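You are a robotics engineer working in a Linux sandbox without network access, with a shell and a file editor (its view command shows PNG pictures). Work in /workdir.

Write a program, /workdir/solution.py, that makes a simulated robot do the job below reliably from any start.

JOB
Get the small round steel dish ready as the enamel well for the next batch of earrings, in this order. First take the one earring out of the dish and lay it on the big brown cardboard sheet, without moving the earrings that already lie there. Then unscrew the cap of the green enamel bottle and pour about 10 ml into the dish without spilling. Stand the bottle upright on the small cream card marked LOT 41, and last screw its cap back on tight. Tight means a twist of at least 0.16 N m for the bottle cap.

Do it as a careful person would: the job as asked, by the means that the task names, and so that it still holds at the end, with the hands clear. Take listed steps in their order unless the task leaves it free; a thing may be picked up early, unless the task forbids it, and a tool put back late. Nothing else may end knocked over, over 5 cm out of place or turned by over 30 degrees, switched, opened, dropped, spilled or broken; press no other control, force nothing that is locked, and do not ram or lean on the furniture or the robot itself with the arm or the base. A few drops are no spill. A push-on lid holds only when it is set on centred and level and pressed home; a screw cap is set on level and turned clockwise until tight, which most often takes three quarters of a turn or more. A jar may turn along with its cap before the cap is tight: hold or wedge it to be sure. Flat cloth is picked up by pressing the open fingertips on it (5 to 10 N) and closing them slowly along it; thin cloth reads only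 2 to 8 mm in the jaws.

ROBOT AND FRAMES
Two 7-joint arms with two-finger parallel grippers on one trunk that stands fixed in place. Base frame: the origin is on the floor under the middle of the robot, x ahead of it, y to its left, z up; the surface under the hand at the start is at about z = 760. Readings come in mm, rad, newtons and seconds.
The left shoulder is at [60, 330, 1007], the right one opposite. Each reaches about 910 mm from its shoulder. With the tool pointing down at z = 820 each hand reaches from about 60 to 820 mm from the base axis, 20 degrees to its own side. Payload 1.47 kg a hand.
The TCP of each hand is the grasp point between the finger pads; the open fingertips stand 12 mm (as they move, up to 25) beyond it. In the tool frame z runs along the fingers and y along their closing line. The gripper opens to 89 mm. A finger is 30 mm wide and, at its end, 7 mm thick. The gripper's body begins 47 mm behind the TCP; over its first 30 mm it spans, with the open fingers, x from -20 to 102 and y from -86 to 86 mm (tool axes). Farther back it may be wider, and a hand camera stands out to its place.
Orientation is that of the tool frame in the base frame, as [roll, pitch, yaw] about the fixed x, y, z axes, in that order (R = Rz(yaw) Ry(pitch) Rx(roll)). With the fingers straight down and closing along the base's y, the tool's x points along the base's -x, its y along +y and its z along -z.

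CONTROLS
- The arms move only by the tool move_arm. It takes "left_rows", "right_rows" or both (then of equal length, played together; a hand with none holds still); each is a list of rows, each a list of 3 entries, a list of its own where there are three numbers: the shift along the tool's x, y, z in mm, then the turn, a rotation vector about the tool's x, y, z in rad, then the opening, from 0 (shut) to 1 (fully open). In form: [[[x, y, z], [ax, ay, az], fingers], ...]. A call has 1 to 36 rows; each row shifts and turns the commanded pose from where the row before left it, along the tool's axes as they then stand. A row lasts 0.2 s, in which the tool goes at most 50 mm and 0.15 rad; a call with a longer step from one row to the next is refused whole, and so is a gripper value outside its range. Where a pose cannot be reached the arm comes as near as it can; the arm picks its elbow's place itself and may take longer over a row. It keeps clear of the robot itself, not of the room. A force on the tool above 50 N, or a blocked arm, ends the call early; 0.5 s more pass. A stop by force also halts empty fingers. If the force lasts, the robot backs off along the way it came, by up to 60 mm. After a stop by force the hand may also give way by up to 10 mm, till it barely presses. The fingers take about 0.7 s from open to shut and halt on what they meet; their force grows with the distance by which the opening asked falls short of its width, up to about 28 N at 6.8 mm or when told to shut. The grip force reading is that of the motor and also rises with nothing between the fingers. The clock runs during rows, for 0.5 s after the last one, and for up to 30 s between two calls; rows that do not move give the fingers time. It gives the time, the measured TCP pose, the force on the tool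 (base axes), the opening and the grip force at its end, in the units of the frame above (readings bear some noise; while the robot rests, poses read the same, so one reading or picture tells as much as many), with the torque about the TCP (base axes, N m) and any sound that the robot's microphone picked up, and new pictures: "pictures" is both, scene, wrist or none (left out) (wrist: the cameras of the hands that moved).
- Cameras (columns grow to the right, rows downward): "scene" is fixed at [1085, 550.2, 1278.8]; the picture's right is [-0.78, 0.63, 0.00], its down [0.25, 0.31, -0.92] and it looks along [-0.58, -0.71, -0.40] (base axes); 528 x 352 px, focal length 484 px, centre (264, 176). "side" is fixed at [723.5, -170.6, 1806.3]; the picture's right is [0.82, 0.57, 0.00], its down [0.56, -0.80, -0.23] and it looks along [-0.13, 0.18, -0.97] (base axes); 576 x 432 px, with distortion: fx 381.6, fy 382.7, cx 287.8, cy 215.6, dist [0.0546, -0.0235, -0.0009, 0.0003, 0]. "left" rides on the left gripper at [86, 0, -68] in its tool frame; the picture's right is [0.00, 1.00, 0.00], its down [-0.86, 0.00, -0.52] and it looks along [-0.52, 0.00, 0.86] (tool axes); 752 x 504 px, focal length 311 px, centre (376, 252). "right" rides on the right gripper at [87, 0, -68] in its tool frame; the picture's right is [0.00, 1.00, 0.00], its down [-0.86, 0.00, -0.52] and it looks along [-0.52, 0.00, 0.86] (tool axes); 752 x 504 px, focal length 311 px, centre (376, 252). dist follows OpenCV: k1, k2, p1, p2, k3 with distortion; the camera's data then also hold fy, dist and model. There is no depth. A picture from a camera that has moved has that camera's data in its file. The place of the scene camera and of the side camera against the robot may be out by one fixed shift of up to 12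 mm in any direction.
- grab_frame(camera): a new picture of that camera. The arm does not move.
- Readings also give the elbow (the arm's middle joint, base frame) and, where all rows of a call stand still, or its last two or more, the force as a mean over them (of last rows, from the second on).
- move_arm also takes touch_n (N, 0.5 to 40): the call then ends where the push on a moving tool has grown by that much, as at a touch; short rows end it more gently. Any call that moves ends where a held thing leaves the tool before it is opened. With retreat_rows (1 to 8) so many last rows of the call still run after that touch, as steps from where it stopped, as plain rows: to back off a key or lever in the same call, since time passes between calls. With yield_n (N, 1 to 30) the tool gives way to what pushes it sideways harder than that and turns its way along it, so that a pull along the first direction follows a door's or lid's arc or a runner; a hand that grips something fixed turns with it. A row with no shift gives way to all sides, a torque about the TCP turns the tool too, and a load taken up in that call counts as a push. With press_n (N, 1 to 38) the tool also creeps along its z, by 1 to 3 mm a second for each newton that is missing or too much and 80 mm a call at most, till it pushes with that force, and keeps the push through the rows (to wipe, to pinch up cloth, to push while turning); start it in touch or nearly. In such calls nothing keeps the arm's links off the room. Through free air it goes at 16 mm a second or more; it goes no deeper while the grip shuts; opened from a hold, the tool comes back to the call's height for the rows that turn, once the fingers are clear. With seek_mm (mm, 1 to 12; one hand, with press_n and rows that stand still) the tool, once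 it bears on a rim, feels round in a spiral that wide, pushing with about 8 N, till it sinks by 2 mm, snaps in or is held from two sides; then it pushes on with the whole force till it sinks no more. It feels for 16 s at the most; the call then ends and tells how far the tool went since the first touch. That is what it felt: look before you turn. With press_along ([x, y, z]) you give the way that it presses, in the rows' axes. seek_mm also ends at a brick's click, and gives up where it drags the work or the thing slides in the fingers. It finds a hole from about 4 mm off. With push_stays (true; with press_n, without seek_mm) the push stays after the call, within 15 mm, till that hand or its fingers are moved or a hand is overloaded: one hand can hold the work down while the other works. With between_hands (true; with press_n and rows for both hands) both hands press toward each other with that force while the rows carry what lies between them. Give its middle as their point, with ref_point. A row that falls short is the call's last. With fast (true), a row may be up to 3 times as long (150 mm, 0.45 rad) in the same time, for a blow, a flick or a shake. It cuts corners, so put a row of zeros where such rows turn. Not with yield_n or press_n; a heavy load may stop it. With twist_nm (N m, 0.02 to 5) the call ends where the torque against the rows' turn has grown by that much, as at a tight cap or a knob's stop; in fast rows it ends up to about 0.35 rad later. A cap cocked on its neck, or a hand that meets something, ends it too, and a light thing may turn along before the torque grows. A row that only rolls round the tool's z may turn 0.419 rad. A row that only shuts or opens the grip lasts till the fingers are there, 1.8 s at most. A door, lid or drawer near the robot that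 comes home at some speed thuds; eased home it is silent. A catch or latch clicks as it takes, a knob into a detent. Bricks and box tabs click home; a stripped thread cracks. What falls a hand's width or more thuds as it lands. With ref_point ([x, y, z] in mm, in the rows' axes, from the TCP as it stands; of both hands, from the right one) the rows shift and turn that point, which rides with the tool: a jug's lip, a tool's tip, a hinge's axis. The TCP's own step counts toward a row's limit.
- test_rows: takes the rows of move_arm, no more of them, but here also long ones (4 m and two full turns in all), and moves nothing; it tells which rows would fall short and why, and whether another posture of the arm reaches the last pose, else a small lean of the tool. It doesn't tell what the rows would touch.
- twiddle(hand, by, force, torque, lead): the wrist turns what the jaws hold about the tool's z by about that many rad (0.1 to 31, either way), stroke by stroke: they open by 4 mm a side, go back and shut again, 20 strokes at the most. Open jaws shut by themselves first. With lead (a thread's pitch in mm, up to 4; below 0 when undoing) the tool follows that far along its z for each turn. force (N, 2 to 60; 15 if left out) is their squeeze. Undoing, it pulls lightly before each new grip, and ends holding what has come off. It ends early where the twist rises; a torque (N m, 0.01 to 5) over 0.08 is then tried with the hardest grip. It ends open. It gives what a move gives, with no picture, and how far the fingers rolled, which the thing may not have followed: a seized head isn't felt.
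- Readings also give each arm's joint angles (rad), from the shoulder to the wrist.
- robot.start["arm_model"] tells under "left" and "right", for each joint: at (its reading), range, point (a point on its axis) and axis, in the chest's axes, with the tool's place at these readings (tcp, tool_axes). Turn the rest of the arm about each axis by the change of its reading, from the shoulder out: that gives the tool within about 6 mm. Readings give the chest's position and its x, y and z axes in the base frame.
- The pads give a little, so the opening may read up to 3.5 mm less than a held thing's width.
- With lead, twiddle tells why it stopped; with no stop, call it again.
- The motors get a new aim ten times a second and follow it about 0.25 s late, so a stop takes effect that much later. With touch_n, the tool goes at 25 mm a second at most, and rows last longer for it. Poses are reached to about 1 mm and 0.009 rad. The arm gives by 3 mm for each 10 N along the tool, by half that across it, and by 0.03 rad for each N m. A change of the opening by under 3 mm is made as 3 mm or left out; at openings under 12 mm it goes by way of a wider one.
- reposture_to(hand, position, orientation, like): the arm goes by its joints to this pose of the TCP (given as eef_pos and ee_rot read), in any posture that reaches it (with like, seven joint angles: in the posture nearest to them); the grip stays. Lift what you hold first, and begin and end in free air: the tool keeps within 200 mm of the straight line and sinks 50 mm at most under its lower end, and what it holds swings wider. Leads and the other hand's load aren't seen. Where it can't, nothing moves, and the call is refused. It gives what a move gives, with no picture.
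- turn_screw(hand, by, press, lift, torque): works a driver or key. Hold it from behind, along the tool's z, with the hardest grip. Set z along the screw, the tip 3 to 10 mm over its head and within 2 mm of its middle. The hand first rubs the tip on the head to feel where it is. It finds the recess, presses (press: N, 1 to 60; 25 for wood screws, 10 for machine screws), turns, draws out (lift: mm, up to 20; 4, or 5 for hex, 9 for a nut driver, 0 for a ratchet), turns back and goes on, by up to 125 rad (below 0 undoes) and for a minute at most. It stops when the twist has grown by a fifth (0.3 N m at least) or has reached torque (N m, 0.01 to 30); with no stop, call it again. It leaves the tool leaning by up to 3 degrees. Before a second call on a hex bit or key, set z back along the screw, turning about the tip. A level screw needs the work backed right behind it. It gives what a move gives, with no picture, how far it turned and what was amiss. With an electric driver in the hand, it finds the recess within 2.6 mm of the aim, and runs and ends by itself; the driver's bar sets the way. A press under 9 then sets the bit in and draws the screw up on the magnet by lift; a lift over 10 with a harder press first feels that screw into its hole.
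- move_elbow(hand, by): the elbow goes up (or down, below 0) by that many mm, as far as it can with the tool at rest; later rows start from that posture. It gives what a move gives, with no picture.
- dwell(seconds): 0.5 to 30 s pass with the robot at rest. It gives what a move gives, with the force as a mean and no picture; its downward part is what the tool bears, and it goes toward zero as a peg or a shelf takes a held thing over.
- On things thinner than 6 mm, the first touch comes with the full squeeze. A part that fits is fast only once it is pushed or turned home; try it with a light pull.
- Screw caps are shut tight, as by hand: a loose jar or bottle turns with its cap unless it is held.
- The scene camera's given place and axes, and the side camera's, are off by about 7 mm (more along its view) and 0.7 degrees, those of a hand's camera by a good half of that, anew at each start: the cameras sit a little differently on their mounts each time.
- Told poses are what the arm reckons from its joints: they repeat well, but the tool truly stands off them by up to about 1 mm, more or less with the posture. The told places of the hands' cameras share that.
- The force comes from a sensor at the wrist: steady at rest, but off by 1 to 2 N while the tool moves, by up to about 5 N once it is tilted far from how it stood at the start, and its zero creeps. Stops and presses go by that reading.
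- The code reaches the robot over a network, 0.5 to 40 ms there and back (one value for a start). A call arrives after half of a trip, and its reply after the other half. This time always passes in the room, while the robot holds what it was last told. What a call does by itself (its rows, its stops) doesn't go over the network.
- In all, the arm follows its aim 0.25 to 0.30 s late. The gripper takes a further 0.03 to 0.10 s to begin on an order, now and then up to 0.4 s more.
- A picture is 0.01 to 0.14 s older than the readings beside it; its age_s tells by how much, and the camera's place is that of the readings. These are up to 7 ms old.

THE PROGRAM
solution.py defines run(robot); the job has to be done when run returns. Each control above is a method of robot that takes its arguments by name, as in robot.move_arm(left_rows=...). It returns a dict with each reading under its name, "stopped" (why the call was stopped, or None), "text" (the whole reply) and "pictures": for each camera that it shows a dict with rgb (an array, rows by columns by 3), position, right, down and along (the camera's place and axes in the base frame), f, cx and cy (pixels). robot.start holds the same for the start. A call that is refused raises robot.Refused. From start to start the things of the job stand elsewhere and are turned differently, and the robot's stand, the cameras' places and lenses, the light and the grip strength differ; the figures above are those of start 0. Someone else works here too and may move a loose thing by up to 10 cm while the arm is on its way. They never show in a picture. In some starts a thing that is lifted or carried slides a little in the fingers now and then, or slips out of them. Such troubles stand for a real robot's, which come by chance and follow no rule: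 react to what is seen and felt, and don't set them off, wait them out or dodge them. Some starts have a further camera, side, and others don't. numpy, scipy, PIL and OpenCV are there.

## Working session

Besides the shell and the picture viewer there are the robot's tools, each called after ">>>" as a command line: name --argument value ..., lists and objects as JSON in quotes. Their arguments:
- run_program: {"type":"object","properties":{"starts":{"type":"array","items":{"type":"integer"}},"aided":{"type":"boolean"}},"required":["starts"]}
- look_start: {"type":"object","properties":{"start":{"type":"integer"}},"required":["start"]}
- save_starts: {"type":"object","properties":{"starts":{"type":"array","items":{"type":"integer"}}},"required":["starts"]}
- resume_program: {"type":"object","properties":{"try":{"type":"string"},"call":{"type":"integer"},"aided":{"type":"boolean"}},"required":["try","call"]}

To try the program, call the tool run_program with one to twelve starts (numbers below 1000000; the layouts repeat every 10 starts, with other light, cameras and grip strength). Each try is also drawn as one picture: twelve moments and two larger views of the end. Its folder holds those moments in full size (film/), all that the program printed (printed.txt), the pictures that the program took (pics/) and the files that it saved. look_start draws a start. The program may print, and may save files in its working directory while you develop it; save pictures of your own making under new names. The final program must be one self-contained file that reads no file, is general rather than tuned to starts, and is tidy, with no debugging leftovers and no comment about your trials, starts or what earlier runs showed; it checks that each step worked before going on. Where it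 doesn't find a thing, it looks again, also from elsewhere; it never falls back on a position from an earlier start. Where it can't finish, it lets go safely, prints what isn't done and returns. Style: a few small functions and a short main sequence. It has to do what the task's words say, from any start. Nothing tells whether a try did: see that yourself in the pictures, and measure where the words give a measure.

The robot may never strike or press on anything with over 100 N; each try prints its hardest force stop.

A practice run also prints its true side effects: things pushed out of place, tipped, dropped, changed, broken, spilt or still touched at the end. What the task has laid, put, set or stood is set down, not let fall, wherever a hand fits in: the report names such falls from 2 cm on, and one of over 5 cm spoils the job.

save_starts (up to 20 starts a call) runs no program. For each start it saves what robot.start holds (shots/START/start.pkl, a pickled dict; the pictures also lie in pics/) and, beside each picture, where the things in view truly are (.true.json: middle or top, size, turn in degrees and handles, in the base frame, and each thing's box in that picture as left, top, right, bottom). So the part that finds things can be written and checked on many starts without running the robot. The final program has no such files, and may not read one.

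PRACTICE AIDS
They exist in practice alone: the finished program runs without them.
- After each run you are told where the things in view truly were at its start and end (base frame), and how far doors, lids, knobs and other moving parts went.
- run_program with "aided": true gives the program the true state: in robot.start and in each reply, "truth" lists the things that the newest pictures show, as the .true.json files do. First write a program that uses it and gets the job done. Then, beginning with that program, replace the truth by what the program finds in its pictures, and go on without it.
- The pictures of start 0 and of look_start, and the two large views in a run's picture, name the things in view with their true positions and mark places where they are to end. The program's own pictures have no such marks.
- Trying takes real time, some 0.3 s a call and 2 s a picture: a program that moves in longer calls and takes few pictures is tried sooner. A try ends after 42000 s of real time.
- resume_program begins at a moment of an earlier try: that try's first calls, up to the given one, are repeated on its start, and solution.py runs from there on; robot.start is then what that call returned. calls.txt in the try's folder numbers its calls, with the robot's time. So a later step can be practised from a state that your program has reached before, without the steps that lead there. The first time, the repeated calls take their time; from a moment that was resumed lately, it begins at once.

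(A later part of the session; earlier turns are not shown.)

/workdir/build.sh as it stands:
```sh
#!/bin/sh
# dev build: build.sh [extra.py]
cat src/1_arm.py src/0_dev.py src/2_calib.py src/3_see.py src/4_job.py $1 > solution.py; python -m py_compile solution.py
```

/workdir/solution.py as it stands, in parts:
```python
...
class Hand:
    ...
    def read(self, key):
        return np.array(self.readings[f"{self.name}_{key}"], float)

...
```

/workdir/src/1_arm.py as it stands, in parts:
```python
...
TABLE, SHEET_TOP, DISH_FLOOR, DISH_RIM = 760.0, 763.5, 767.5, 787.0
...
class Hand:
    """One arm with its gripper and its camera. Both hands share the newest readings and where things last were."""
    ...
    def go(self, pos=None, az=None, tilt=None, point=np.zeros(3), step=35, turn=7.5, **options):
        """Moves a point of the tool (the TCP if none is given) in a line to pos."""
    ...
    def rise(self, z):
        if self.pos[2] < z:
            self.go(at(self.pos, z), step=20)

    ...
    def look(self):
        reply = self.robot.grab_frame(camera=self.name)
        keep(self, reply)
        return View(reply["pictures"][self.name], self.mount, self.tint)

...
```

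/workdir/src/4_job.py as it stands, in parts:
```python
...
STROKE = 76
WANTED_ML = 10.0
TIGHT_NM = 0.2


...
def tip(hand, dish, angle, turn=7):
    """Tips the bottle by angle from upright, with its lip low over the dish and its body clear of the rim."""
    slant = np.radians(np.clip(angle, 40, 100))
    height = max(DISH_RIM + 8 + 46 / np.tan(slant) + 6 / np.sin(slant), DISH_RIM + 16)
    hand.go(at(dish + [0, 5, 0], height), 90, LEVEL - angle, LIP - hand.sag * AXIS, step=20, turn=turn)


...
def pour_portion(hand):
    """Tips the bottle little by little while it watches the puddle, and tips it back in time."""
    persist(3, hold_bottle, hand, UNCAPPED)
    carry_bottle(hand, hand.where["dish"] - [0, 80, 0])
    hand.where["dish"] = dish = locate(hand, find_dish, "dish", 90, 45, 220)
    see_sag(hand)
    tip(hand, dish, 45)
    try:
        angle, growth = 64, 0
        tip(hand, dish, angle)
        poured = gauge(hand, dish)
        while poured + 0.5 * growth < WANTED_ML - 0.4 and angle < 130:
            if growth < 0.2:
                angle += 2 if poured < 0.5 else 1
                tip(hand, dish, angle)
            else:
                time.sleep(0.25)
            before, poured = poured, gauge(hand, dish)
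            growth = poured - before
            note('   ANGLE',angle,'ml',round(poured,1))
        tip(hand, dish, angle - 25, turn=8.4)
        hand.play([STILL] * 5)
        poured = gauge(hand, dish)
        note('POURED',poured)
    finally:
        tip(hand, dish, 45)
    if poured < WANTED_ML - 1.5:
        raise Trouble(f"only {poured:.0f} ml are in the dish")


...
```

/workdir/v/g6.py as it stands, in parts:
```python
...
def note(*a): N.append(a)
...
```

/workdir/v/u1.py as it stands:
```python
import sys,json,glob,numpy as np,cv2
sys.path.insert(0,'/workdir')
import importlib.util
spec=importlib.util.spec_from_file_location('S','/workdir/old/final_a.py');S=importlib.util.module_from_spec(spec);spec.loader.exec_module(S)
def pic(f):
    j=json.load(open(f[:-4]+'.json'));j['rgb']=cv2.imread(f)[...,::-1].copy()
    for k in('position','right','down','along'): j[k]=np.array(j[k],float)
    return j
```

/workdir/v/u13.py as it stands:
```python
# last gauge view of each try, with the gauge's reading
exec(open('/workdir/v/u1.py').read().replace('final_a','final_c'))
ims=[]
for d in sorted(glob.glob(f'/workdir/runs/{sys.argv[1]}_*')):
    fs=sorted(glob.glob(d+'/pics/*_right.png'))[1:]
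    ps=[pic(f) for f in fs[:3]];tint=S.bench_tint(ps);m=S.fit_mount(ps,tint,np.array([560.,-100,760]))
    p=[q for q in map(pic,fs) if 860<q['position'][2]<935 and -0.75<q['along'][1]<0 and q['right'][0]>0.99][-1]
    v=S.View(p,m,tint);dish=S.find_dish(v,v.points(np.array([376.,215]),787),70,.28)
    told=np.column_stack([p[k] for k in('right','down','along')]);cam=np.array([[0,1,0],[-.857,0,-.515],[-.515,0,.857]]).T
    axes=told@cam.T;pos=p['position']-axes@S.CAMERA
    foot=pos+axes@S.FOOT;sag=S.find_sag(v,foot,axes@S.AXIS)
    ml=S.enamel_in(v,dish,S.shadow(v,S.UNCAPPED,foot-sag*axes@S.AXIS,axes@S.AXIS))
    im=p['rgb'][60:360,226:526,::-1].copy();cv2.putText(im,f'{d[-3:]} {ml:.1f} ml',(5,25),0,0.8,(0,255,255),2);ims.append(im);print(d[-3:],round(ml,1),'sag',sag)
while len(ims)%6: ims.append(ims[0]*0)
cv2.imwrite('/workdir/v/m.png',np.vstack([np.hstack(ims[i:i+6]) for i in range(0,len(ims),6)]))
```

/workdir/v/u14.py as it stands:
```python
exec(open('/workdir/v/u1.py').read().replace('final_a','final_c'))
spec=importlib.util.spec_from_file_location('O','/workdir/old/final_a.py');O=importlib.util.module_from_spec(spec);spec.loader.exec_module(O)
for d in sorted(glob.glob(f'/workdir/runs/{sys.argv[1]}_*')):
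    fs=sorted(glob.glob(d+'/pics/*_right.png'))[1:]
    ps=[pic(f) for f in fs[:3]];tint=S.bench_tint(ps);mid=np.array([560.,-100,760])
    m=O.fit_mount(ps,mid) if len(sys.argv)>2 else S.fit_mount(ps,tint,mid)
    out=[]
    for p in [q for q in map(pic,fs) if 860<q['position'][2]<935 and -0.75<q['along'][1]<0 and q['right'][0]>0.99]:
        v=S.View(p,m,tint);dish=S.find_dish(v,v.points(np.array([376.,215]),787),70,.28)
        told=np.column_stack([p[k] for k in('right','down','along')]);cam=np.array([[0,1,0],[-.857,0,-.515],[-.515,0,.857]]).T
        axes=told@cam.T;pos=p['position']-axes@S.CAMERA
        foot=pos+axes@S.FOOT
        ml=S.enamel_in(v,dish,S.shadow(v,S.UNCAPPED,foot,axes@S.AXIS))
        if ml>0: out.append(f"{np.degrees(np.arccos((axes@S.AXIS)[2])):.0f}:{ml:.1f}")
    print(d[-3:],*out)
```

```bash
cd /workdir && cat > e24.py <<'EOF'


def run(robot):
    h = Hand(robot, "right", dict(robot.start), {})
    h.gap, h.cargo = 0, "bottle"
    note('start', h.pos, h.angles)
    spot = np.array([430., -170, DISH_RIM])
    h.rise(880); h.go(None, 90, 45); tip(h, spot, 45)
    for a in (80, 100, 120, 135):
        tip(h, spot, a); robot.dwell(seconds=1.5)
    robot.dwell(seconds=12)
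    h.look()
    tip(h, spot, 45)
EOF
./build.sh e24.py; for s in 100 104; do awk '$1>105 && $1<185{printf "%s:%s%s ",$1,$2,($4=="grab_frame"?"g":"")}' runs/040_start$s/calls.txt; echo; echo; done
```

```text
106:147.6 107:149.5 108:149.5g 109:149.6g 110:151.2 111:152.5 112:152.5g 113:153.3 114:153.3g 115:154.1 116:154.2g 117:155.0 118:155.0g 119:155.9 120:156.0g 121:156.9 122:157.0g 123:157.8 124:157.8g 125:158.6 126:158.6g 127:159.6 128:159.6g 129:160.6 130:160.6g 131:162.2 132:162.2g 133:163.0 134:163.0g 135:163.8 136:163.9g 137:164.7 138:164.7g 139:165.5 140:165.5g 141:165.9g 142:166.2g 143:166.6g 144:166.9g 145:167.3g 146:167.6g 147:168.0g 148:168.3g 149:169.2 150:169.2g 151:169.6g 152:169.9g 153:170.7 154:170.8g 155:172.1 156:173.7 157:173.8g 158:175.3 159:175.4g 160:177.5 161:177.6g 162:180.1 163:180.2g 164:182.3 165:185.8 166:187.0 167:187.9 168:189.5 169:189.5g 170:190.3 171:191.3 172:193.3 173:193.3g 174:194.9 175:195.0g 176:196.2 177:196.2g 178:197.4 179:198.6 180:200.2 181:202.3 182:203.3 183:206.6 184:211.8 

106:147.3 107:149.0 108:149.1g 109:149.2g 110:151.6 111:153.5 112:153.5g 113:154.5 114:154.5g 115:155.3 116:155.3g 117:156.1 118:156.2g 119:157.0 120:157.0g 121:157.8 122:157.8g 123:158.8 124:158.8g 125:159.6 126:159.7g 127:160.4 128:160.5g 129:161.3 130:161.3g 131:162.2 132:162.3g 133:163.1 134:163.1g 135:163.9 136:163.9g 137:164.7 138:164.8g 139:165.1g 140:165.4g 141:165.8g 142:166.1g 143:166.5g 144:166.8g 145:167.2g 146:167.5g 147:167.9g 148:168.2g 149:168.6g 150:168.9g 151:169.3g 152:169.6g 153:170.5 154:170.5g 155:170.8g 156:171.7 157:171.7g 158:172.1g 159:172.4g 160:172.8g 161:173.6 162:173.6g 163:174.0g 164:174.8 165:174.8g 166:175.2g 167:177.2 168:178.7 169:178.8g 170:180.2 171:180.2g 172:182.2 173:182.3g 174:184.2 175:184.2g 176:186.8 177:190.4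 178:191.5 179:192.5 180:194.1 181:194.1g 182:194.9 183:196.6 184:197.6 
```

>>> resume_program --try "040_start100" --call 109 --aided true

```text
start 100: the program ran to its end; ended at 183 s after 14 calls; force stops 0; side effects: enamel green tipped; spilled 28 ml or g; enamel green is still touched; enamel green/cap is still touched; something was spilt; picture: runs/042_start100/film.png
truly, at the start (base frame, mm): cardboard sheet middle [758.0, -184.0, 762.0], turned 90.0 degrees; green enamel bottle middle [639.0, 145.0, 806.0], turned -72.0 degrees; steel dish middle [590.0, -60.0, 774.0], turned 90.0 degrees; lot card middle [480.0, 20.0, 760.0], turned 90.0 degrees; bottle cap middle [515.0, 330.0, 852.0], turned 90.0 degrees; bottle cap middle [570.0, 275.0, 852.0], turned 90.0 degrees; black enamel bottle middle [515.0, 330.0, 808.0], turned 90.0 degrees; bottle cap middle [639.0, 145.0, 848.0], turned -72.0 degrees; yellow enamel bottle middle [570.0, 275.0, 808.0], turned 90.0 degrees; bottle cap middle [575.0, 385.0, 852.0], turned 90.0 degrees; bottle cap middle [510.0, 450.0, 864.0], turned -90.0 degrees; spray button middle [685.0, 86.0, 861.0], slid to -0.0 (shut 0.0, open 5.0)
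truly, at the end (base frame, mm): cardboard sheet middle [758.0, -184.0, 762.0], turned 90.0 degrees; green enamel bottle middle [430.0, -206.0, 825.0], turned -53.0 degrees; steel dish middle [591.0, -54.0, 774.0], turned 90.0 degrees; lot card middle [480.0, 20.0, 760.0], turned 90.0 degrees; bottle cap middle [381.0, 170.0, 812.0], turned -175.0 degrees; bottle cap middle [515.0, 330.0, 852.0], turned 90.0 degrees; black enamel bottle middle [515.0, 330.0, 808.0], turned 90.0 degrees; bottle cap middle [570.0, 275.0, 852.0], turned 90.0 degrees; yellow enamel bottle middle [570.0, 275.0, 808.0], turned 90.0 degrees; cigarette butt middle [575.0, -441.0, 767.0], turned -20.0 degrees; bottle cap middle [575.0, 385.0, 852.0], turned 90.0 degrees; white enamel bottle middle [575.0, 385.0, 808.0], turned 90.0 degrees; lump of char middle [602.0, -445.0, 767.0], turned 90.0 degrees; hardener bottle middle [510.0, 450.0, 814.0], turned -90.0 degrees; bottle cap middle [510.0, 450.0, 864.0], turned -90.0 degrees; thinner spray bottle middle [685.0, 86.0, 805.0], turned 30.0 degrees
truly, parts that move: spray button slides from 0 (shut) to 5 (open) mm: -0 at the start, -0 to -0 on the way, -0 at the end
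```

>>> resume_program --try "040_start100" --call 158 --aided true

```text
start 100: the program ran to its end; ended at 211 s after 14 calls; force stops 0; side effects: enamel green tipped; spilled 17 ml or g; enamel green is still touched; enamel green/cap is still touched; something was spilt; picture: runs/043_start100/film.png
truly, at the start (base frame, mm): cardboard sheet middle [758.0, -184.0, 762.0], turned 90.0 degrees; green enamel bottle middle [639.0, 145.0, 806.0], turned -72.0 degrees; steel dish middle [590.0, -60.0, 774.0], turned 90.0 degrees; lot card middle [480.0, 20.0, 760.0], turned 90.0 degrees; bottle cap middle [515.0, 330.0, 852.0], turned 90.0 degrees; bottle cap middle [570.0, 275.0, 852.0], turned 90.0 degrees; black enamel bottle middle [515.0, 330.0, 808.0], turned 90.0 degrees; bottle cap middle [639.0, 145.0, 848.0], turned -72.0 degrees; yellow enamel bottle middle [570.0, 275.0, 808.0], turned 90.0 degrees; bottle cap middle [575.0, 385.0, 852.0], turned 90.0 degrees; bottle cap middle [510.0, 450.0, 864.0], turned -90.0 degrees; spray button middle [685.0, 86.0, 861.0], slid to -0.0 (shut 0.0, open 5.0)
truly, at the end (base frame, mm): green earring middle [706.0, -112.0, 765.0], turned 112.0 degrees; cardboard sheet middle [758.0, -184.0, 762.0], turned 90.0 degrees; green enamel bottle middle [430.0, -206.0, 826.0], turned -53.0 degrees; steel dish middle [591.0, -54.0, 774.0], turned 90.0 degrees; lot card middle [480.0, 20.0, 760.0], turned 90.0 degrees; bottle cap middle [380.0, 170.0, 813.0], turned -175.0 degrees; bottle cap middle [515.0, 330.0, 852.0], turned 90.0 degrees; black enamel bottle middle [515.0, 330.0, 808.0], turned 90.0 degrees; bottle cap middle [570.0, 275.0, 852.0], turned 90.0 degrees; yellow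 enamel bottle middle [570.0, 275.0, 808.0], turned 90.0 degrees; bottle cap middle [575.0, 385.0, 852.0], turned 90.0 degrees; white enamel bottle middle [575.0, 385.0, 808.0], turned 90.0 degrees; hardener bottle middle [510.0, 450.0, 814.0], turned -90.0 degrees; bottle cap middle [510.0, 450.0, 864.0], turned -90.0 degrees; thinner spray bottle middle [685.0, 86.0, 805.0], turned 30.0 degrees; spray button middle [685.0, 86.0, 861.0], slid to -0.0 (shut 0.0, open 5.0)
truly, parts that move: spray button slides from 0 (shut) to 5 (open) mm: -0 at the start, -0 to -0 on the way, -0 at the end
```

```bash
cd /workdir && python - <<'EOF'
def sub(f,a,b):
    s=open(f).read(); assert s.count(a)==1,(f,a); open(f,'w').write(s.replace(a,b))
sub('src/4_job.py',"while poured + 0.5 * growth < WANTED_ML - 0.4 and angle < 130:","while poured + 0.5 * growth < WANTED_ML - AFTERFLOW_ML and angle < 130:")
sub('src/4_job.py',"WANTED_ML = 10.0\n","WANTED_ML = 10.0\nAFTERFLOW_ML = 0.7  # what still runs out while the bottle tips back\n")
EOF
python final.py && python -m py_compile solution.py && cp solution.py old/final_d.py && cp -r src old/src_ctx7b; grep -nE "note|pickle|truth|open\(" solution.py; diff old/final_a.py solution.py
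```

```text
unused arg move_earring left
unused arg pour left
unused arg stand_on_card left
942 lines; longest 129
205c205
<         """Takes a picture with the target well clear of the fingers."""
---
>         """Takes a picture with the target well clear of the fingers, once the arm has settled."""
207a208
>         self.readings.update(self.robot.dwell(seconds=0.7))
212,213c213,214
<     """The bench's fine pattern as seen from above, and where the view truly shows it."""
<     grey = view.sample(points).mean(2)
---
>     """The bench's fine pattern as seen from above, and where neither the fingers nor the sheet hide it."""
>     colours = view.sample(points)
215,216c216,218
<     clear = (u > 5) & (u < view.rgb.shape[1] - 5) & (v > 5) & (v < 270)
<     return blur(grey, 1.2) - blur(grey, 7), clear
---
>     sheet = blur(is_cardboard(colours).astype(np.float32), 15) > 0.8
>     clear = (u > 5) & (u < view.rgb.shape[1] - 5) & (v > 5) & (v < 270) & ~sheet
>     return (blur(colours, 1.2) - blur(colours, 7)).mean(2), clear
223,224c225,226
< def matching_pixels(first, second, centre, size=20, reach=18):
<     """Pairs of pixels at which two views show the same spot of the bench."""
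---
> def matching_pixels(first, second, centre, reach, size=20):
>     """Pairs of pixels at which two views show the same spot of the bench, which they place less than reach apart."""
242c244
< def fit_mount(pictures, centre):
---
> def fit_mount(pictures, tint, centre):
248c250
<         return [View(picture, errors[:6] + own) for picture, own in zip(pictures, errors[6:].reshape(-1, 6))]
---
>         return [View(picture, errors[:6] + own, tint) for picture, own in zip(pictures, errors[6:].reshape(-1, 6))]
255c257
<     for _ in range(2):
---
>     for reach in (18, 3, 2):
257c259
<         pairs = {(i, j): matching_pixels(seen[i], seen[j], centre) for i in range(len(seen)) for j in range(i)}
---
>         pairs = {(i, j): matching_pixels(seen[i], seen[j], centre, reach) for i in range(len(seen)) for j in range(i)}
455a458
> AFTERFLOW_ML = 0.7  # what still runs out while the bottle tips back
505c508,509
<     hand.mount, hand.tint = fit_mount(pictures, middle), bench_tint(pictures)
---
>     hand.tint = bench_tint(pictures)
>     hand.mount = fit_mount(pictures, hand.tint, middle)
786c790
<     seen = find_dish(view, dish, 70, 0.4)
---
>     seen = find_dish(view, dish, 70, 0.28)
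803c807
<         while poured + 0.5 * growth < WANTED_ML - 0.4 and angle < 130:
---
>         while poured + 0.5 * growth < WANTED_ML - AFTERFLOW_ML and angle < 130:
```

>>> run_program --starts '[110,111,112,113,114,115,116,117,118,119]'

```text
start 110: the program ran to its end; ended at 266 s after 236 calls; force stops 0; side effects: none; picture: runs/044_start110/film.png
truly, at the start (base frame, mm): green earring middle [590.0, -61.0, 769.0], turned 90.0 degrees; cardboard sheet middle [758.0, -184.0, 762.0], turned 90.0 degrees; green enamel bottle middle [639.0, 145.0, 806.0], turned -72.0 degrees; steel dish middle [590.0, -60.0, 774.0], turned 90.0 degrees; lot card middle [480.0, 20.0, 760.0], turned 90.0 degrees; bottle cap middle [515.0, 330.0, 852.0], turned 90.0 degrees; bottle cap middle [570.0, 275.0, 852.0], turned 90.0 degrees; black enamel bottle middle [515.0, 330.0, 808.0], turned 90.0 degrees; bottle cap middle [575.0, 385.0, 852.0], turned 90.0 degrees; bottle cap middle [510.0, 450.0, 864.0], turned -90.0 degrees; yellow enamel bottle middle [570.0, 275.0, 808.0], turned 90.0 degrees; bottle cap middle [639.0, 145.0, 848.0], turned -72.0 degrees; white enamel bottle middle [575.0, 385.0, 808.0], turned 90.0 degrees; hardener bottle middle [510.0, 450.0, 814.0], turned -90.0 degrees; spray button middle [685.0, 86.0, 861.0], slid to -0.0 (shut 0.0, open 5.0); thinner spray bottle middle [685.0, 86.0, 805.0], turned 30.0 degrees
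truly, at the end (base frame, mm): green earring middle [704.0, -105.0, 765.0], turned 115.0 degrees; cardboard sheet middle [758.0, -184.0, 762.0], turned 90.0 degrees; green enamel bottle middle [480.0, 19.0, 807.0], turned -73.0 degrees; steel dish middle [593.0, -49.0, 774.0], turned 89.0 degrees; lot card middle [480.0, 20.0, 760.0], turned 90.0 degrees; bottle cap middle [480.0, 19.0, 849.0], turned -34.0 degrees; bottle cap middle [515.0, 330.0, 852.0], turned 90.0 degrees; bottle cap middle [570.0, 275.0, 852.0], turned 90.0 degrees; black enamel bottle middle [515.0, 330.0, 808.0], turned 90.0 degrees; bottle cap middle [510.0, 450.0, 864.0], turned -90.0 degrees; bottle cap middle [575.0, 385.0, 852.0], turned 90.0 degrees; yellow enamel bottle middle [570.0, 275.0, 808.0], turned 90.0 degrees; hardener bottle middle [510.0, 450.0, 814.0], turned -90.0 degrees; white enamel bottle middle [575.0, 385.0, 808.0], turned 90.0 degrees; red earring middle [713.0, -25.0, 772.0], turned -55.0 degrees; red earring middle [712.0, -34.0, 768.0], turned -22.0 degrees
truly, parts that move: spray button slides from 0 (shut) to 5 (open) mm: -0 at the start, -0 to -0 on the way, -0 at the end
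Done.

start 111: the program ran to its end; ended at 288 s after 297 calls; force stops 0; side effects: none; picture: runs/044_start111/film.png
truly, at the start (base frame, mm): green earring middle [640.0, -60.0, 769.0], turned 90.0 degrees; cardboard sheet middle [808.0, -183.0, 762.0], turned 90.0 degrees; green enamel bottle middle [718.0, 210.0, 806.0], turned 7.0 degrees; steel dish middle [640.0, -60.0, 774.0], turned 90.0 degrees; lot card middle [532.0, 69.0, 760.0], turned -114.0 degrees; bottle cap middle [565.0, 330.0, 852.0], turned 90.0 degrees; bottle cap middle [620.0, 275.0, 852.0], turned 90.0 degrees; black enamel bottle middle [565.0, 330.0, 808.0], turned 90.0 degrees; bottle cap middle [560.0, 450.0, 864.0], turned -90.0 degrees; yellow enamel bottle middle [620.0, 275.0, 808.0], turned 90.0 degrees; bottle cap middle [625.0, 385.0, 852.0], turned 90.0 degrees; hardener bottle middle [560.0, 450.0, 814.0], turned -90.0 degrees; white enamel bottle middle [625.0, 385.0, 808.0], turned 90.0 degrees; bottle cap middle [718.0, 210.0, 848.0], turned 7.0 degrees; spray button middle [735.0, 87.0, 861.0], slid to -0.0 (shut 0.0, open 5.0); wooden stirrer middle [565.0, 547.0, 828.0], turned 90.0 degrees
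truly, at the end (base frame, mm): cardboard sheet middle [808.0, -183.0, 762.0], turned 90.0 degrees; green enamel bottle middle [529.0, 69.0, 807.0], turned 6.0 degrees; steel dish middle [641.0, -57.0, 774.0], turned 90.0 degrees; lot card middle [532.0, 69.0, 760.0], turned -114.0 degrees; bottle cap middle [380.0, 169.0, 767.0], turned -97.0 degrees; spray button middle [735.0, 87.0, 861.0], slid to -0.0 (shut 0.0, open 5.0); bottle cap middle [565.0, 330.0, 852.0], turned 90.0 degrees; thinner spray bottle middle [735.0, 87.0, 805.0], turned 30.0 degrees; bottle cap middle [620.0, 275.0, 852.0], turned 90.0 degrees; black enamel bottle middle [565.0, 330.0, 808.0], turned 90.0 degrees; yellow enamel bottle middle [620.0, 275.0, 808.0], turned 90.0 degrees; red earring middle [763.0, -24.0, 772.0], turned -55.0 degrees; red earring middle [762.0, -33.0, 768.0], turned -22.0 degrees; red earring middle [762.0, -23.0, 762.0], turned 94.0 degrees; red earring middle [767.0, -12.0, 765.0], turned 136.0 degrees; red earring middle [765.0, -25.0, 769.0], turned -87.0 degrees
truly, parts that move: spray button slides from 0 (shut) to 5 (open) mm: -0 at the start, -0 to -0 on the way, -0 at the end
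Not done: pour 10 ml into the dish, stand the bottle on the card, screw the cap on tight (only 0 ml are in the dish).

start 112: the program ran to its end; ended at 270 s after 231 calls; force stops 0; side effects: none; picture: runs/044_start112/film.png
truly, at the start (base frame, mm): cardboard sheet middle [758.0, -184.0, 762.0], turned 90.0 degrees; green enamel bottle middle [802.0, 65.0, 806.0], turned -55.0 degrees; steel dish middle [590.0, -60.0, 774.0], turned 90.0 degrees; lot card middle [483.0, -7.0, 760.0], turned 8.0 degrees; bottle cap middle [570.0, 275.0, 852.0], turned 90.0 degrees; bottle cap middle [515.0, 330.0, 852.0], turned 90.0 degrees; yellow enamel bottle middle [570.0, 275.0, 808.0], turned 90.0 degrees; spray button middle [685.0, 86.0, 861.0], slid to -0.0 (shut 0.0, open 5.0); black enamel bottle middle [515.0, 330.0, 808.0], turned 90.0 degrees; bottle cap middle [575.0, 385.0, 852.0], turned 90.0 degrees; thinner spray bottle middle [685.0, 86.0, 805.0], turned 30.0 degrees; bottle cap middle [510.0, 450.0, 864.0], turned -90.0 degrees; bottle cap middle [742.0, 125.0, 837.0], turned 90.0 degrees; white enamel bottle middle [575.0, 385.0, 808.0], turned 90.0 degrees
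truly, at the end (base frame, mm): green earring middle [703.0, -110.0, 765.0], turned 116.0 degrees; cardboard sheet middle [758.0, -183.0, 762.0], turned 90.0 degrees; green enamel bottle middle [484.0, -8.0, 807.0], turned -56.0 degrees; steel dish middle [593.0, -53.0, 774.0], turned 94.0 degrees; lot card middle [483.0, -7.0, 760.0], turned 7.0 degrees; bottle cap middle [484.0, -8.0, 849.0], turned -17.0 degrees; bottle cap middle [515.0, 330.0, 852.0], turned 90.0 degrees; bottle cap middle [570.0, 275.0, 852.0], turned 90.0 degrees; black enamel bottle middle [515.0, 330.0, 808.0], turned 90.0 degrees; bottle cap middle [510.0, 450.0, 864.0], turned -90.0 degrees; bottle cap middle [575.0, 385.0, 852.0], turned 90.0 degrees; yellow enamel bottle middle [570.0, 275.0, 808.0], turned 90.0 degrees; hardener bottle middle [510.0, 450.0, 814.0], turned -90.0 degrees; white enamel bottle middle [575.0, 385.0, 808.0], turned 90.0 degrees; red earring middle [713.0, -35.0, 762.0], turned -101.0 degrees; red earring middle [712.0, -34.0, 768.0], turned -22.0 degrees
truly, parts that move: spray button slides from 0 (shut) to 5 (open) mm: -0 at the start, -0 to -0 on the way, -0 at the end
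Done.

start 113: the program ran to its end; ended at 201 s after 170 calls; force stops 0; side effects: earring stock green is still touched; picture: runs/044_start113/film.png
truly, at the start (base frame, mm): green earring middle [640.0, -110.0, 769.0], turned 90.0 degrees; cardboard sheet middle [808.0, -233.0, 762.0], turned 90.0 degrees; green enamel bottle middle [875.0, 190.0, 806.0], turned -125.0 degrees; steel dish middle [640.0, -110.0, 774.0], turned 90.0 degrees; lot card middle [530.0, -30.0, 760.0], turned 90.0 degrees; bottle cap middle [565.0, 280.0, 852.0], turned 90.0 degrees; bottle cap middle [620.0, 225.0, 852.0], turned 90.0 degrees; black enamel bottle middle [565.0, 280.0, 808.0], turned 90.0 degrees; bottle cap middle [560.0, 400.0, 864.0], turned -90.0 degrees; yellow enamel bottle middle [620.0, 225.0, 808.0], turned 90.0 degrees; bottle cap middle [625.0, 335.0, 852.0], turned 90.0 degrees; white enamel bottle middle [625.0, 335.0, 808.0], turned 90.0 degrees; hardener bottle middle [560.0, 400.0, 814.0], turned -90.0 degrees; spray button middle [735.0, 37.0, 861.0], slid to -0.0 (shut 0.0, open 5.0); wooden stirrer middle [565.0, 497.0, 828.0], turned 90.0 degrees; mixing cup middle [735.0, 270.0, 786.0], turned 90.0 degrees
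truly, at the end (base frame, mm): green earring middle [272.0, -302.0, 926.0], turned 176.0 degrees; cardboard sheet middle [809.0, -233.0, 762.0], turned 90.0 degrees; green enamel bottle middle [875.0, 190.0, 806.0], turned -125.0 degrees; steel dish middle [642.0, -105.0, 774.0], turned 90.0 degrees; lot card middle [530.0, -30.0, 760.0], turned 90.0 degrees; bottle cap middle [565.0, 280.0, 852.0], turned 90.0 degrees; bottle cap middle [560.0, 400.0, 864.0], turned -90.0 degrees; black enamel bottle middle [565.0, 280.0, 808.0], turned 90.0 degrees; hardener bottle middle [560.0, 400.0, 814.0], turned -90.0 degrees; bottle cap middle [620.0, 225.0, 852.0], turned 90.0 degrees; bottle cap middle [625.0, 335.0, 852.0], turned 90.0 degrees; yellow enamel bottle middle [620.0, 225.0, 808.0], turned 90.0 degrees; white enamel bottle middle [625.0, 335.0, 808.0], turned 90.0 degrees; wooden stirrer middle [565.0, 497.0, 828.0], turned 90.0 degrees; stick tin middle [565.0, 480.0, 795.0], turned 90.0 degrees; mixing cup middle [715.0, 350.0, 786.0], turned 90.0 degrees
truly, parts that move: spray button slides from 0 (shut) to 5 (open) mm: -0 at the start, -0 to -0 on the way, -0 at the end
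Not done: lay the earring on the sheet, open the green bottle, pour 10 ml into the dish, stand the bottle on the card, screw the cap on tight (the earring has moved).

start 114: the program ran to its end; ended at 272 s after 239 calls; force stops 0; side effects: none; picture: runs/044_start114/film.png
truly, at the start (base frame, mm): green earring middle [590.0, -111.0, 769.0], turned 90.0 degrees; cardboard sheet middle [758.0, -234.0, 762.0], turned 90.0 degrees; green enamel bottle middle [828.0, 103.0, 806.0], turned -35.0 degrees; steel dish middle [590.0, -110.0, 774.0], turned 90.0 degrees; lot card middle [471.0, 1.0, 760.0], turned 84.0 degrees; bottle cap middle [515.0, 280.0, 852.0], turned 90.0 degrees; bottle cap middle [570.0, 225.0, 852.0], turned 90.0 degrees; black enamel bottle middle [515.0, 280.0, 808.0], turned 90.0 degrees; bottle cap middle [575.0, 335.0, 852.0], turned 90.0 degrees; yellow enamel bottle middle [570.0, 225.0, 808.0], turned 90.0 degrees; bottle cap middle [510.0, 400.0, 864.0], turned -90.0 degrees; white enamel bottle middle [575.0, 335.0, 808.0], turned 90.0 degrees; hardener bottle middle [510.0, 400.0, 814.0], turned -90.0 degrees; spray button middle [685.0, 36.0, 861.0], slid to -0.0 (shut 0.0, open 5.0); mixing cup middle [685.0, 270.0, 786.0], turned 90.0 degrees; wooden stirrer middle [515.0, 497.0, 828.0], turned 90.0 degrees
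truly, at the end (base frame, mm): green earring middle [702.0, -153.0, 765.0], turned 111.0 degrees; cardboard sheet middle [758.0, -234.0, 762.0], turned 90.0 degrees; green enamel bottle middle [471.0, 1.0, 807.0], turned -35.0 degrees; steel dish middle [591.0, -107.0, 774.0], turned 91.0 degrees; lot card middle [471.0, 1.0, 760.0], turned 84.0 degrees; bottle cap middle [471.0, 1.0, 849.0], turned 4.0 degrees; bottle cap middle [515.0, 280.0, 852.0], turned 90.0 degrees; bottle cap middle [510.0, 400.0, 864.0], turned -90.0 degrees; black enamel bottle middle [515.0, 280.0, 808.0], turned 90.0 degrees; bottle cap middle [575.0, 335.0, 852.0], turned 90.0 degrees; bottle cap middle [570.0, 225.0, 852.0], turned 90.0 degrees; hardener bottle middle [510.0, 400.0, 814.0], turned -90.0 degrees; white enamel bottle middle [575.0, 335.0, 808.0], turned 90.0 degrees; yellow enamel bottle middle [570.0, 225.0, 808.0], turned 90.0 degrees; wooden stirrer middle [515.0, 497.0, 828.0], turned 90.0 degrees; spray button middle [685.0, 36.0, 861.0], slid to -0.0 (shut 0.0, open 5.0)
truly, parts that move: spray button slides from 0 (shut) to 5 (open) mm: -0 at the start, -0 to -0 on the way, -0 at the end; blanks drawer slides from 0 (shut) to 85 (open) mm: -0 at the start, -0 to -0 on the way, -0 at the end
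Done.

start 115: the program ran to its end; ended at 267 s after 238 calls; force stops 1, the hardest at 50 N; side effects: none; picture: runs/044_start115/film.png
truly, at the start (base frame, mm): green earring middle [590.0, -111.0, 769.0], turned 90.0 degrees; cardboard sheet middle [758.0, -234.0, 762.0], turned 90.0 degrees; green enamel bottle middle [887.0, 88.0, 806.0], turned 13.0 degrees; steel dish middle [590.0, -110.0, 774.0], turned 90.0 degrees; lot card middle [471.0, 8.0, 760.0], turned -178.0 degrees; bottle cap middle [515.0, 280.0, 852.0], turned 90.0 degrees; bottle cap middle [570.0, 225.0, 852.0], turned 90.0 degrees; black enamel bottle middle [515.0, 280.0, 808.0], turned 90.0 degrees; bottle cap middle [575.0, 335.0, 852.0], turned 90.0 degrees; bottle cap middle [510.0, 400.0, 864.0], turned -90.0 degrees; yellow enamel bottle middle [570.0, 225.0, 808.0], turned 90.0 degrees; white enamel bottle middle [575.0, 335.0, 808.0], turned 90.0 degrees; hardener bottle middle [510.0, 400.0, 814.0], turned -90.0 degrees; spray button middle [685.0, 36.0, 861.0], slid to -0.0 (shut 0.0, open 5.0); mixing cup middle [685.0, 270.0, 786.0], turned 90.0 degrees; wooden stirrer middle [515.0, 497.0, 828.0], turned 90.0 degrees
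truly, at the end (base frame, mm): green earring middle [705.0, -155.0, 765.0], turned 110.0 degrees; cardboard sheet middle [758.0, -233.0, 762.0], turned 90.0 degrees; green enamel bottle middle [473.0, 8.0, 807.0], turned 6.0 degrees; steel dish middle [593.0, -102.0, 774.0], turned 87.0 degrees; lot card middle [471.0, 8.0, 760.0], turned -179.0 degrees; bottle cap middle [473.0, 8.0, 849.0], turned 51.0 degrees; bottle cap middle [515.0, 280.0, 852.0], turned 90.0 degrees; bottle cap middle [510.0, 400.0, 864.0], turned -90.0 degrees; black enamel bottle middle [515.0, 280.0, 808.0], turned 90.0 degrees; bottle cap middle [575.0, 335.0, 852.0], turned 90.0 degrees; bottle cap middle [570.0, 225.0, 852.0], turned 90.0 degrees; hardener bottle middle [510.0, 400.0, 814.0], turned -90.0 degrees; white enamel bottle middle [575.0, 335.0, 808.0], turned 90.0 degrees; yellow enamel bottle middle [570.0, 225.0, 808.0], turned 90.0 degrees; spray button middle [685.0, 36.0, 861.0], slid to -0.0 (shut 0.0, open 5.0); wooden stirrer middle [515.0, 497.0, 828.0], turned 90.0 degrees
truly, parts that move: spray button slides from 0 (shut) to 5 (open) mm: -0 at the start, -0 to -0 on the way, -0 at the end; blanks drawer slides from 0 (shut) to 85 (open) mm: -0 at the start, -0 to -0 on the way, -0 at the end; yellow drawer slides from 0 (shut) to 85 (open) mm: 0 at the start, 0 to 0 on the way, 0 at the end
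Done.

start 116: the program ran to its end; ended at 263 s after 232 calls; force stops 0; side effects: none; picture: runs/044_start116/film.png
truly, at the start (base frame, mm): cardboard sheet middle [758.0, -183.0, 762.0], turned 90.0 degrees; green enamel bottle middle [818.0, 239.0, 806.0], turned -128.0 degrees; steel dish middle [590.0, -60.0, 774.0], turned 90.0 degrees; lot card middle [488.0, -102.0, 760.0], turned 0.0 degrees; bottle cap middle [515.0, 330.0, 852.0], turned 90.0 degrees; bottle cap middle [570.0, 275.0, 852.0], turned 90.0 degrees; black enamel bottle middle [515.0, 330.0, 808.0], turned 90.0 degrees; bottle cap middle [575.0, 385.0, 852.0], turned 90.0 degrees; bottle cap middle [510.0, 450.0, 864.0], turned -90.0 degrees; yellow enamel bottle middle [570.0, 275.0, 808.0], turned 90.0 degrees; white enamel bottle middle [575.0, 385.0, 808.0], turned 90.0 degrees; hardener bottle middle [510.0, 450.0, 814.0], turned -90.0 degrees; spray button middle [685.0, 87.0, 861.0], slid to -0.0 (shut 0.0, open 5.0); wooden stirrer middle [515.0, 547.0, 828.0], turned 90.0 degrees; thinner spray bottle middle [685.0, 87.0, 805.0], turned 30.0 degrees; mixing cup middle [685.0, 320.0, 786.0], turned 90.0 degrees
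truly, at the end (base frame, mm): green earring middle [703.0, -105.0, 765.0], turned 117.0 degrees; cardboard sheet middle [758.0, -183.0, 762.0], turned 90.0 degrees; green enamel bottle middle [487.0, -103.0, 807.0], turned -117.0 degrees; steel dish middle [590.0, -54.0, 774.0], turned 90.0 degrees; lot card middle [488.0, -102.0, 760.0], turned 0.0 degrees; bottle cap middle [487.0, -103.0, 849.0], turned -87.0 degrees; bottle cap middle [515.0, 330.0, 852.0], turned 90.0 degrees; bottle cap middle [570.0, 275.0, 852.0], turned 90.0 degrees; black enamel bottle middle [515.0, 330.0, 808.0], turned 90.0 degrees; bottle cap middle [510.0, 450.0, 864.0], turned -90.0 degrees; bottle cap middle [575.0, 385.0, 852.0], turned 90.0 degrees; cigarette butt middle [575.0, -440.0, 767.0], turned -20.0 degrees; yellow enamel bottle middle [570.0, 275.0, 808.0], turned 90.0 degrees; hardener bottle middle [510.0, 450.0, 814.0], turned -90.0 degrees; white enamel bottle middle [575.0, 385.0, 808.0], turned 90.0 degrees; black ashtray middle [621.0, -453.0, 774.0], turned 89.0 degrees
truly, parts that move: spray button slides from 0 (shut) to 5 (open) mm: -0 at the start, -0 to -0 on the way, -0 at the end
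Done.

start 117: the program ran to its end; ended at 271 s after 238 calls; force stops 0; side effects: none; picture: runs/044_start117/film.png
truly, at the start (base frame, mm): cardboard sheet middle [808.0, -184.0, 762.0], turned 90.0 degrees; green enamel bottle middle [542.0, 141.0, 806.0], turned -92.0 degrees; steel dish middle [640.0, -60.0, 774.0], turned 90.0 degrees; lot card middle [542.0, 58.0, 760.0], turned -104.0 degrees; bottle cap middle [542.0, 141.0, 848.0], turned -92.0 degrees; bottle cap middle [565.0, 330.0, 852.0], turned 90.0 degrees; bottle cap middle [620.0, 275.0, 852.0], turned 90.0 degrees; black enamel bottle middle [565.0, 330.0, 808.0], turned 90.0 degrees; bottle cap middle [560.0, 450.0, 864.0], turned -90.0 degrees; yellow enamel bottle middle [620.0, 275.0, 808.0], turned 90.0 degrees; bottle cap middle [625.0, 385.0, 852.0], turned 90.0 degrees
truly, at the end (base frame, mm): green earring middle [753.0, -110.0, 765.0], turned 119.0 degrees; cardboard sheet middle [808.0, -184.0, 762.0], turned 90.0 degrees; green enamel bottle middle [541.0, 57.0, 807.0], turned -88.0 degrees; steel dish middle [642.0, -54.0, 774.0], turned 90.0 degrees; lot card middle [542.0, 58.0, 760.0], turned -104.0 degrees; bottle cap middle [541.0, 57.0, 849.0], turned -53.0 degrees; bottle cap middle [565.0, 330.0, 852.0], turned 90.0 degrees; black enamel bottle middle [565.0, 330.0, 808.0], turned 90.0 degrees; bottle cap middle [560.0, 450.0, 864.0], turned -90.0 degrees; bottle cap middle [620.0, 275.0, 852.0], turned 90.0 degrees; spray button middle [735.0, 86.0, 861.0], slid to -0.0 (shut 0.0, open 5.0); red earring middle [763.0, -25.0, 772.0], turned -55.0 degrees; red earring middle [762.0, -34.0, 768.0], turned -22.0 degrees; red earring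 middle [763.0, -35.0, 762.0], turned -101.0 degrees; red earring middle [765.0, -26.0, 769.0], turned -87.0 degrees; red earring middle [762.0, -23.0, 762.0], turned 94.0 degrees
truly, parts that move: spray button slides from 0 (shut) to 5 (open) mm: -0 at the start, -0 to -0 on the way, -0 at the end
Done.

start 118: the program ran to its end; ended at 242 s after 206 calls; force stops 2, the hardest at 70 N; side effects: earring stock green is still touched; picture: runs/044_start118/film.png
truly, at the start (base frame, mm): green earring middle [590.0, -60.0, 769.0], turned 90.0 degrees; cardboard sheet middle [758.0, -183.0, 762.0], turned 90.0 degrees; green enamel bottle middle [587.0, 220.0, 806.0], turned 35.0 degrees; steel dish middle [590.0, -60.0, 774.0], turned 90.0 degrees; lot card middle [480.0, 20.0, 760.0], turned 90.0 degrees; bottle cap middle [515.0, 330.0, 852.0], turned 90.0 degrees; bottle cap middle [570.0, 275.0, 852.0], turned 90.0 degrees; bottle cap middle [587.0, 220.0, 848.0], turned 35.0 degrees; black enamel bottle middle [515.0, 330.0, 808.0], turned 90.0 degrees; bottle cap middle [510.0, 450.0, 864.0], turned -90.0 degrees; bottle cap middle [575.0, 385.0, 852.0], turned 90.0 degrees; yellow enamel bottle middle [570.0, 275.0, 808.0], turned 90.0 degrees; white enamel bottle middle [575.0, 385.0, 808.0], turned 90.0 degrees; hardener bottle middle [510.0, 450.0, 814.0], turned -90.0 degrees; spray button middle [685.0, 87.0, 861.0], slid to -0.0 (shut 0.0, open 5.0); red earring middle [713.0, -24.0, 772.0], turned -55.0 degrees
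truly, at the end (base frame, mm): green earring middle [582.0, -235.0, 963.0], turned 29.0 degrees; cardboard sheet middle [754.0, -182.0, 762.0], turned 92.0 degrees; green enamel bottle middle [587.0, 220.0, 806.0], turned 35.0 degrees; steel dish middle [560.0, -42.0, 774.0], turned 84.0 degrees; lot card middle [480.0, 20.0, 760.0], turned 90.0 degrees; bottle cap middle [515.0, 330.0, 852.0], turned 90.0 degrees; bottle cap middle [570.0, 275.0, 852.0], turned 90.0 degrees; black enamel bottle middle [515.0, 330.0, 808.0], turned 90.0 degrees; bottle cap middle [510.0, 450.0, 864.0], turned -90.0 degrees; bottle cap middle [575.0, 385.0, 852.0], turned 90.0 degrees; bottle cap middle [587.0, 220.0, 848.0], turned 35.0 degrees; yellow enamel bottle middle [570.0, 275.0, 808.0], turned 90.0 degrees; hardener bottle middle [510.0, 450.0, 814.0], turned -90.0 degrees; white enamel bottle middle [575.0, 385.0, 808.0], turned 90.0 degrees; cigarette butt middle [575.0, -440.0, 767.0], turned -20.0 degrees; lump of char middle [602.0, -445.0, 767.0], turned 90.0 degrees
truly, parts that move: spray button slides from 0 (shut) to 5 (open) mm: -0 at the start, -0 to -0 on the way, -0 at the end
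Not done: lay the earring on the sheet, open the green bottle, pour 10 ml into the dish, stand the bottle on the card, screw the cap on tight (the earring is not to be seen).

start 119: the program ran to its end; ended at 265 s after 230 calls; force stops 0; side effects: none; picture: runs/044_start119/film.png
truly, at the start (base frame, mm): green earring middle [590.0, -10.0, 769.0], turned 90.0 degrees; cardboard sheet middle [758.0, -133.0, 762.0], turned 90.0 degrees; green enamel bottle middle [677.0, 252.0, 806.0], turned 153.0 degrees; steel dish middle [590.0, -10.0, 774.0], turned 90.0 degrees; lot card middle [511.0, 104.0, 760.0], turned 76.0 degrees; bottle cap middle [515.0, 380.0, 852.0], turned 90.0 degrees; bottle cap middle [570.0, 325.0, 852.0], turned 90.0 degrees; black enamel bottle middle [515.0, 380.0, 808.0], turned 90.0 degrees; yellow enamel bottle middle [570.0, 325.0, 808.0], turned 90.0 degrees; bottle cap middle [575.0, 435.0, 852.0], turned 90.0 degrees; bottle cap middle [677.0, 252.0, 848.0], turned 153.0 degrees; spray button middle [684.0, 137.0, 861.0], slid to -0.0 (shut 0.0, open 5.0); bottle cap middle [510.0, 500.0, 864.0], turned -90.0 degrees; white enamel bottle middle [575.0, 435.0, 808.0], turned 90.0 degrees; thinner spray bottle middle [684.0, 137.0, 805.0], turned 30.0 degrees; hardener bottle middle [510.0, 500.0, 814.0], turned -90.0 degrees
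truly, at the end (base frame, mm): green earring middle [703.0, -62.0, 765.0], turned -74.0 degrees; cardboard sheet middle [758.0, -133.0, 762.0], turned 90.0 degrees; green enamel bottle middle [510.0, 105.0, 807.0], turned 144.0 degrees; steel dish middle [591.0, -8.0, 774.0], turned 89.0 degrees; lot card middle [511.0, 104.0, 760.0], turned 76.0 degrees; bottle cap middle [510.0, 105.0, 849.0], turned 178.0 degrees; bottle cap middle [515.0, 380.0, 852.0], turned 90.0 degrees; bottle cap middle [570.0, 325.0, 852.0], turned 90.0 degrees; black enamel bottle middle [515.0, 380.0, 808.0], turned 90.0 degrees; yellow enamel bottle middle [570.0, 325.0, 808.0], turned 90.0 degrees; bottle cap middle [575.0, 435.0, 852.0], turned 90.0 degrees; spray button middle [684.0, 137.0, 861.0], slid to -0.0 (shut 0.0, open 5.0); red earring middle [712.0, 26.0, 772.0], turned -55.0 degrees; red earring middle [712.0, 17.0, 768.0], turned -22.0 degrees; red earring middle [713.0, 16.0, 762.0], turned -101.0 degrees; red earring middle [715.0, 25.0, 769.0], turned -87.0 degrees
truly, parts that move: spray button slides from 0 (shut) to 5 (open) mm: -0 at the start, -0 to -0 on the way, -0 at the end
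Done.
```

```bash
cd /workdir; cat > v/pp.py <<'EOF'
# pp.py run_dir hand first last step cols scale box
import sys,glob,cv2,numpy as np,json
d,hand=sys.argv[1:3];a,b,st,cols=map(int,sys.argv[3:7]);sc=float(sys.argv[7]);x0,y0,x1,y1=map(int,sys.argv[8].split(','))
ims=[]
for f in [f for f in sorted(glob.glob(f'/workdir/runs/{d}/pics/*_{hand}.png')) if a<=int(f.split('/')[-1][:3])<=b][::st]:
    im=cv2.resize(cv2.imread(f)[y0:y1,x0:x1],None,fx=sc,fy=sc,interpolation=cv2.INTER_AREA if sc<1 else cv2.INTER_CUBIC)
    cv2.putText(im,f.split('/')[-1][:3],(3,16),0,0.55,(0,255,255),2);ims.append(im)
while len(ims)%cols: ims.append(ims[0]*0)
cv2.imwrite('/workdir/v/m.png',np.vstack([np.hstack(ims[i:i+cols]) for i in range(0,len(ims),cols)]))
EOF
python v/pp.py 044_start111 right 125 400 3 8 0.55 226,60,526,400
```

```text
(no output)
```

View /workdir/v/m.png

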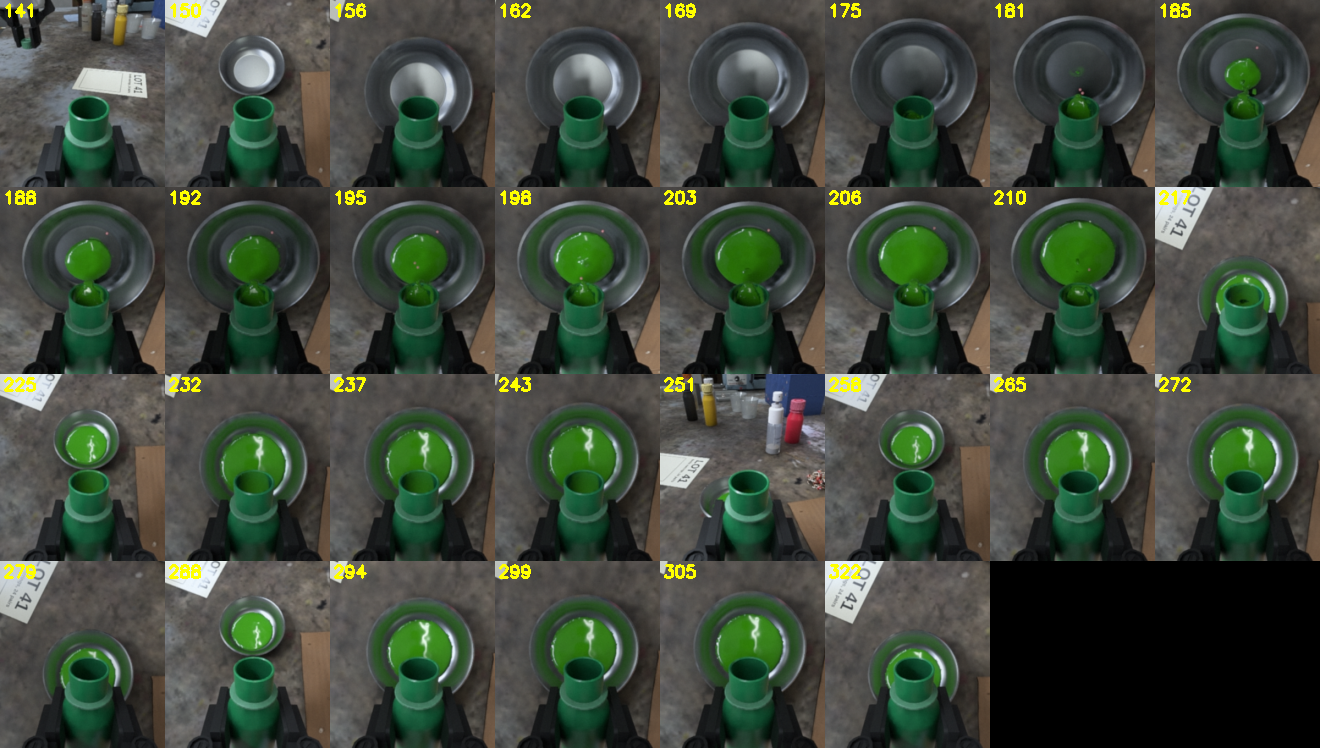

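```bash
cd /workdir && python v/u14.py 044; python v/u13.py 044 2>&1 | tail -3; python v/pp.py 044_start111 right 206 234 1 5 1.0 226,60,526,360
```

```text
110 88:0.8 88:1.4 88:1.8 88:2.2 88:2.6 88:3.1 88:3.4 88:3.7 88:4.2 88:4.4 88:4.8 88:5.0 88:5.2 88:5.5 89:6.0 89:6.2 89:6.4 90:7.0 90:7.3 90:7.6 90:7.7 91:8.4 91:8.7 91:9.1 91:9.1 92:9.7 67:9.2
111 92:0.7 92:1.4 92:1.8 92:2.3 92:2.7 92:3.0 92:3.4 92:3.8 92:4.2 92:4.4 92:4.6 92:4.8 92:5.1 92:5.3 92:5.4 93:5.9 93:6.2 94:6.8 94:7.0 94:7.4 94:7.6 95:8.2 95:8.5 95:8.8 95:9.1 70:8.7 65:9.1 65:9.0 66:9.1 67:9.1 67:9.2 68:9.2 69:9.4 70:9.4 64:9.1 65:9.0 66:9.1 67:9.1 68:9.2 69:9.3 70:9.3 64:8.9 65:9.0 66:9.1 66:9.1 67:9.0 68:9.2 69:9.3 70:9.3 71:9.3
112 90:0.2 92:1.6 92:2.2 92:2.8 92:3.5 92:4.1 92:4.5 92:4.8 92:5.1 92:5.4 92:5.6 93:6.6 93:6.9 93:7.2 93:7.6 93:7.7 94:8.4 94:8.5 95:9.3 70:9.6
    return np.array([xy[0], xy[1], z], float)
                     ~~^^^
TypeError: 'NoneType' object is not subscriptableTraceback (most recent call last):
  File "/workdir/v/u14.py", line 13, in <module>
    ml=S.enamel_in(v,dish,S.shadow(v,S.UNCAPPED,foot,axes@S.AXIS))
  File "/workdir/old/final_c.py", line 424, in enamel_in
    points = grid(at(dish, DISH_FLOOR + 3), 38, 0.5)
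                  ~~^^^^^^^^^^^^^^^^^^^^^^
  File "/workdir/old/final_c.py", line 45, in at
    return np.array([xy[0], xy[1], z], float)
                     ~~^^^
TypeError: 'NoneType' object is not subscriptable
```

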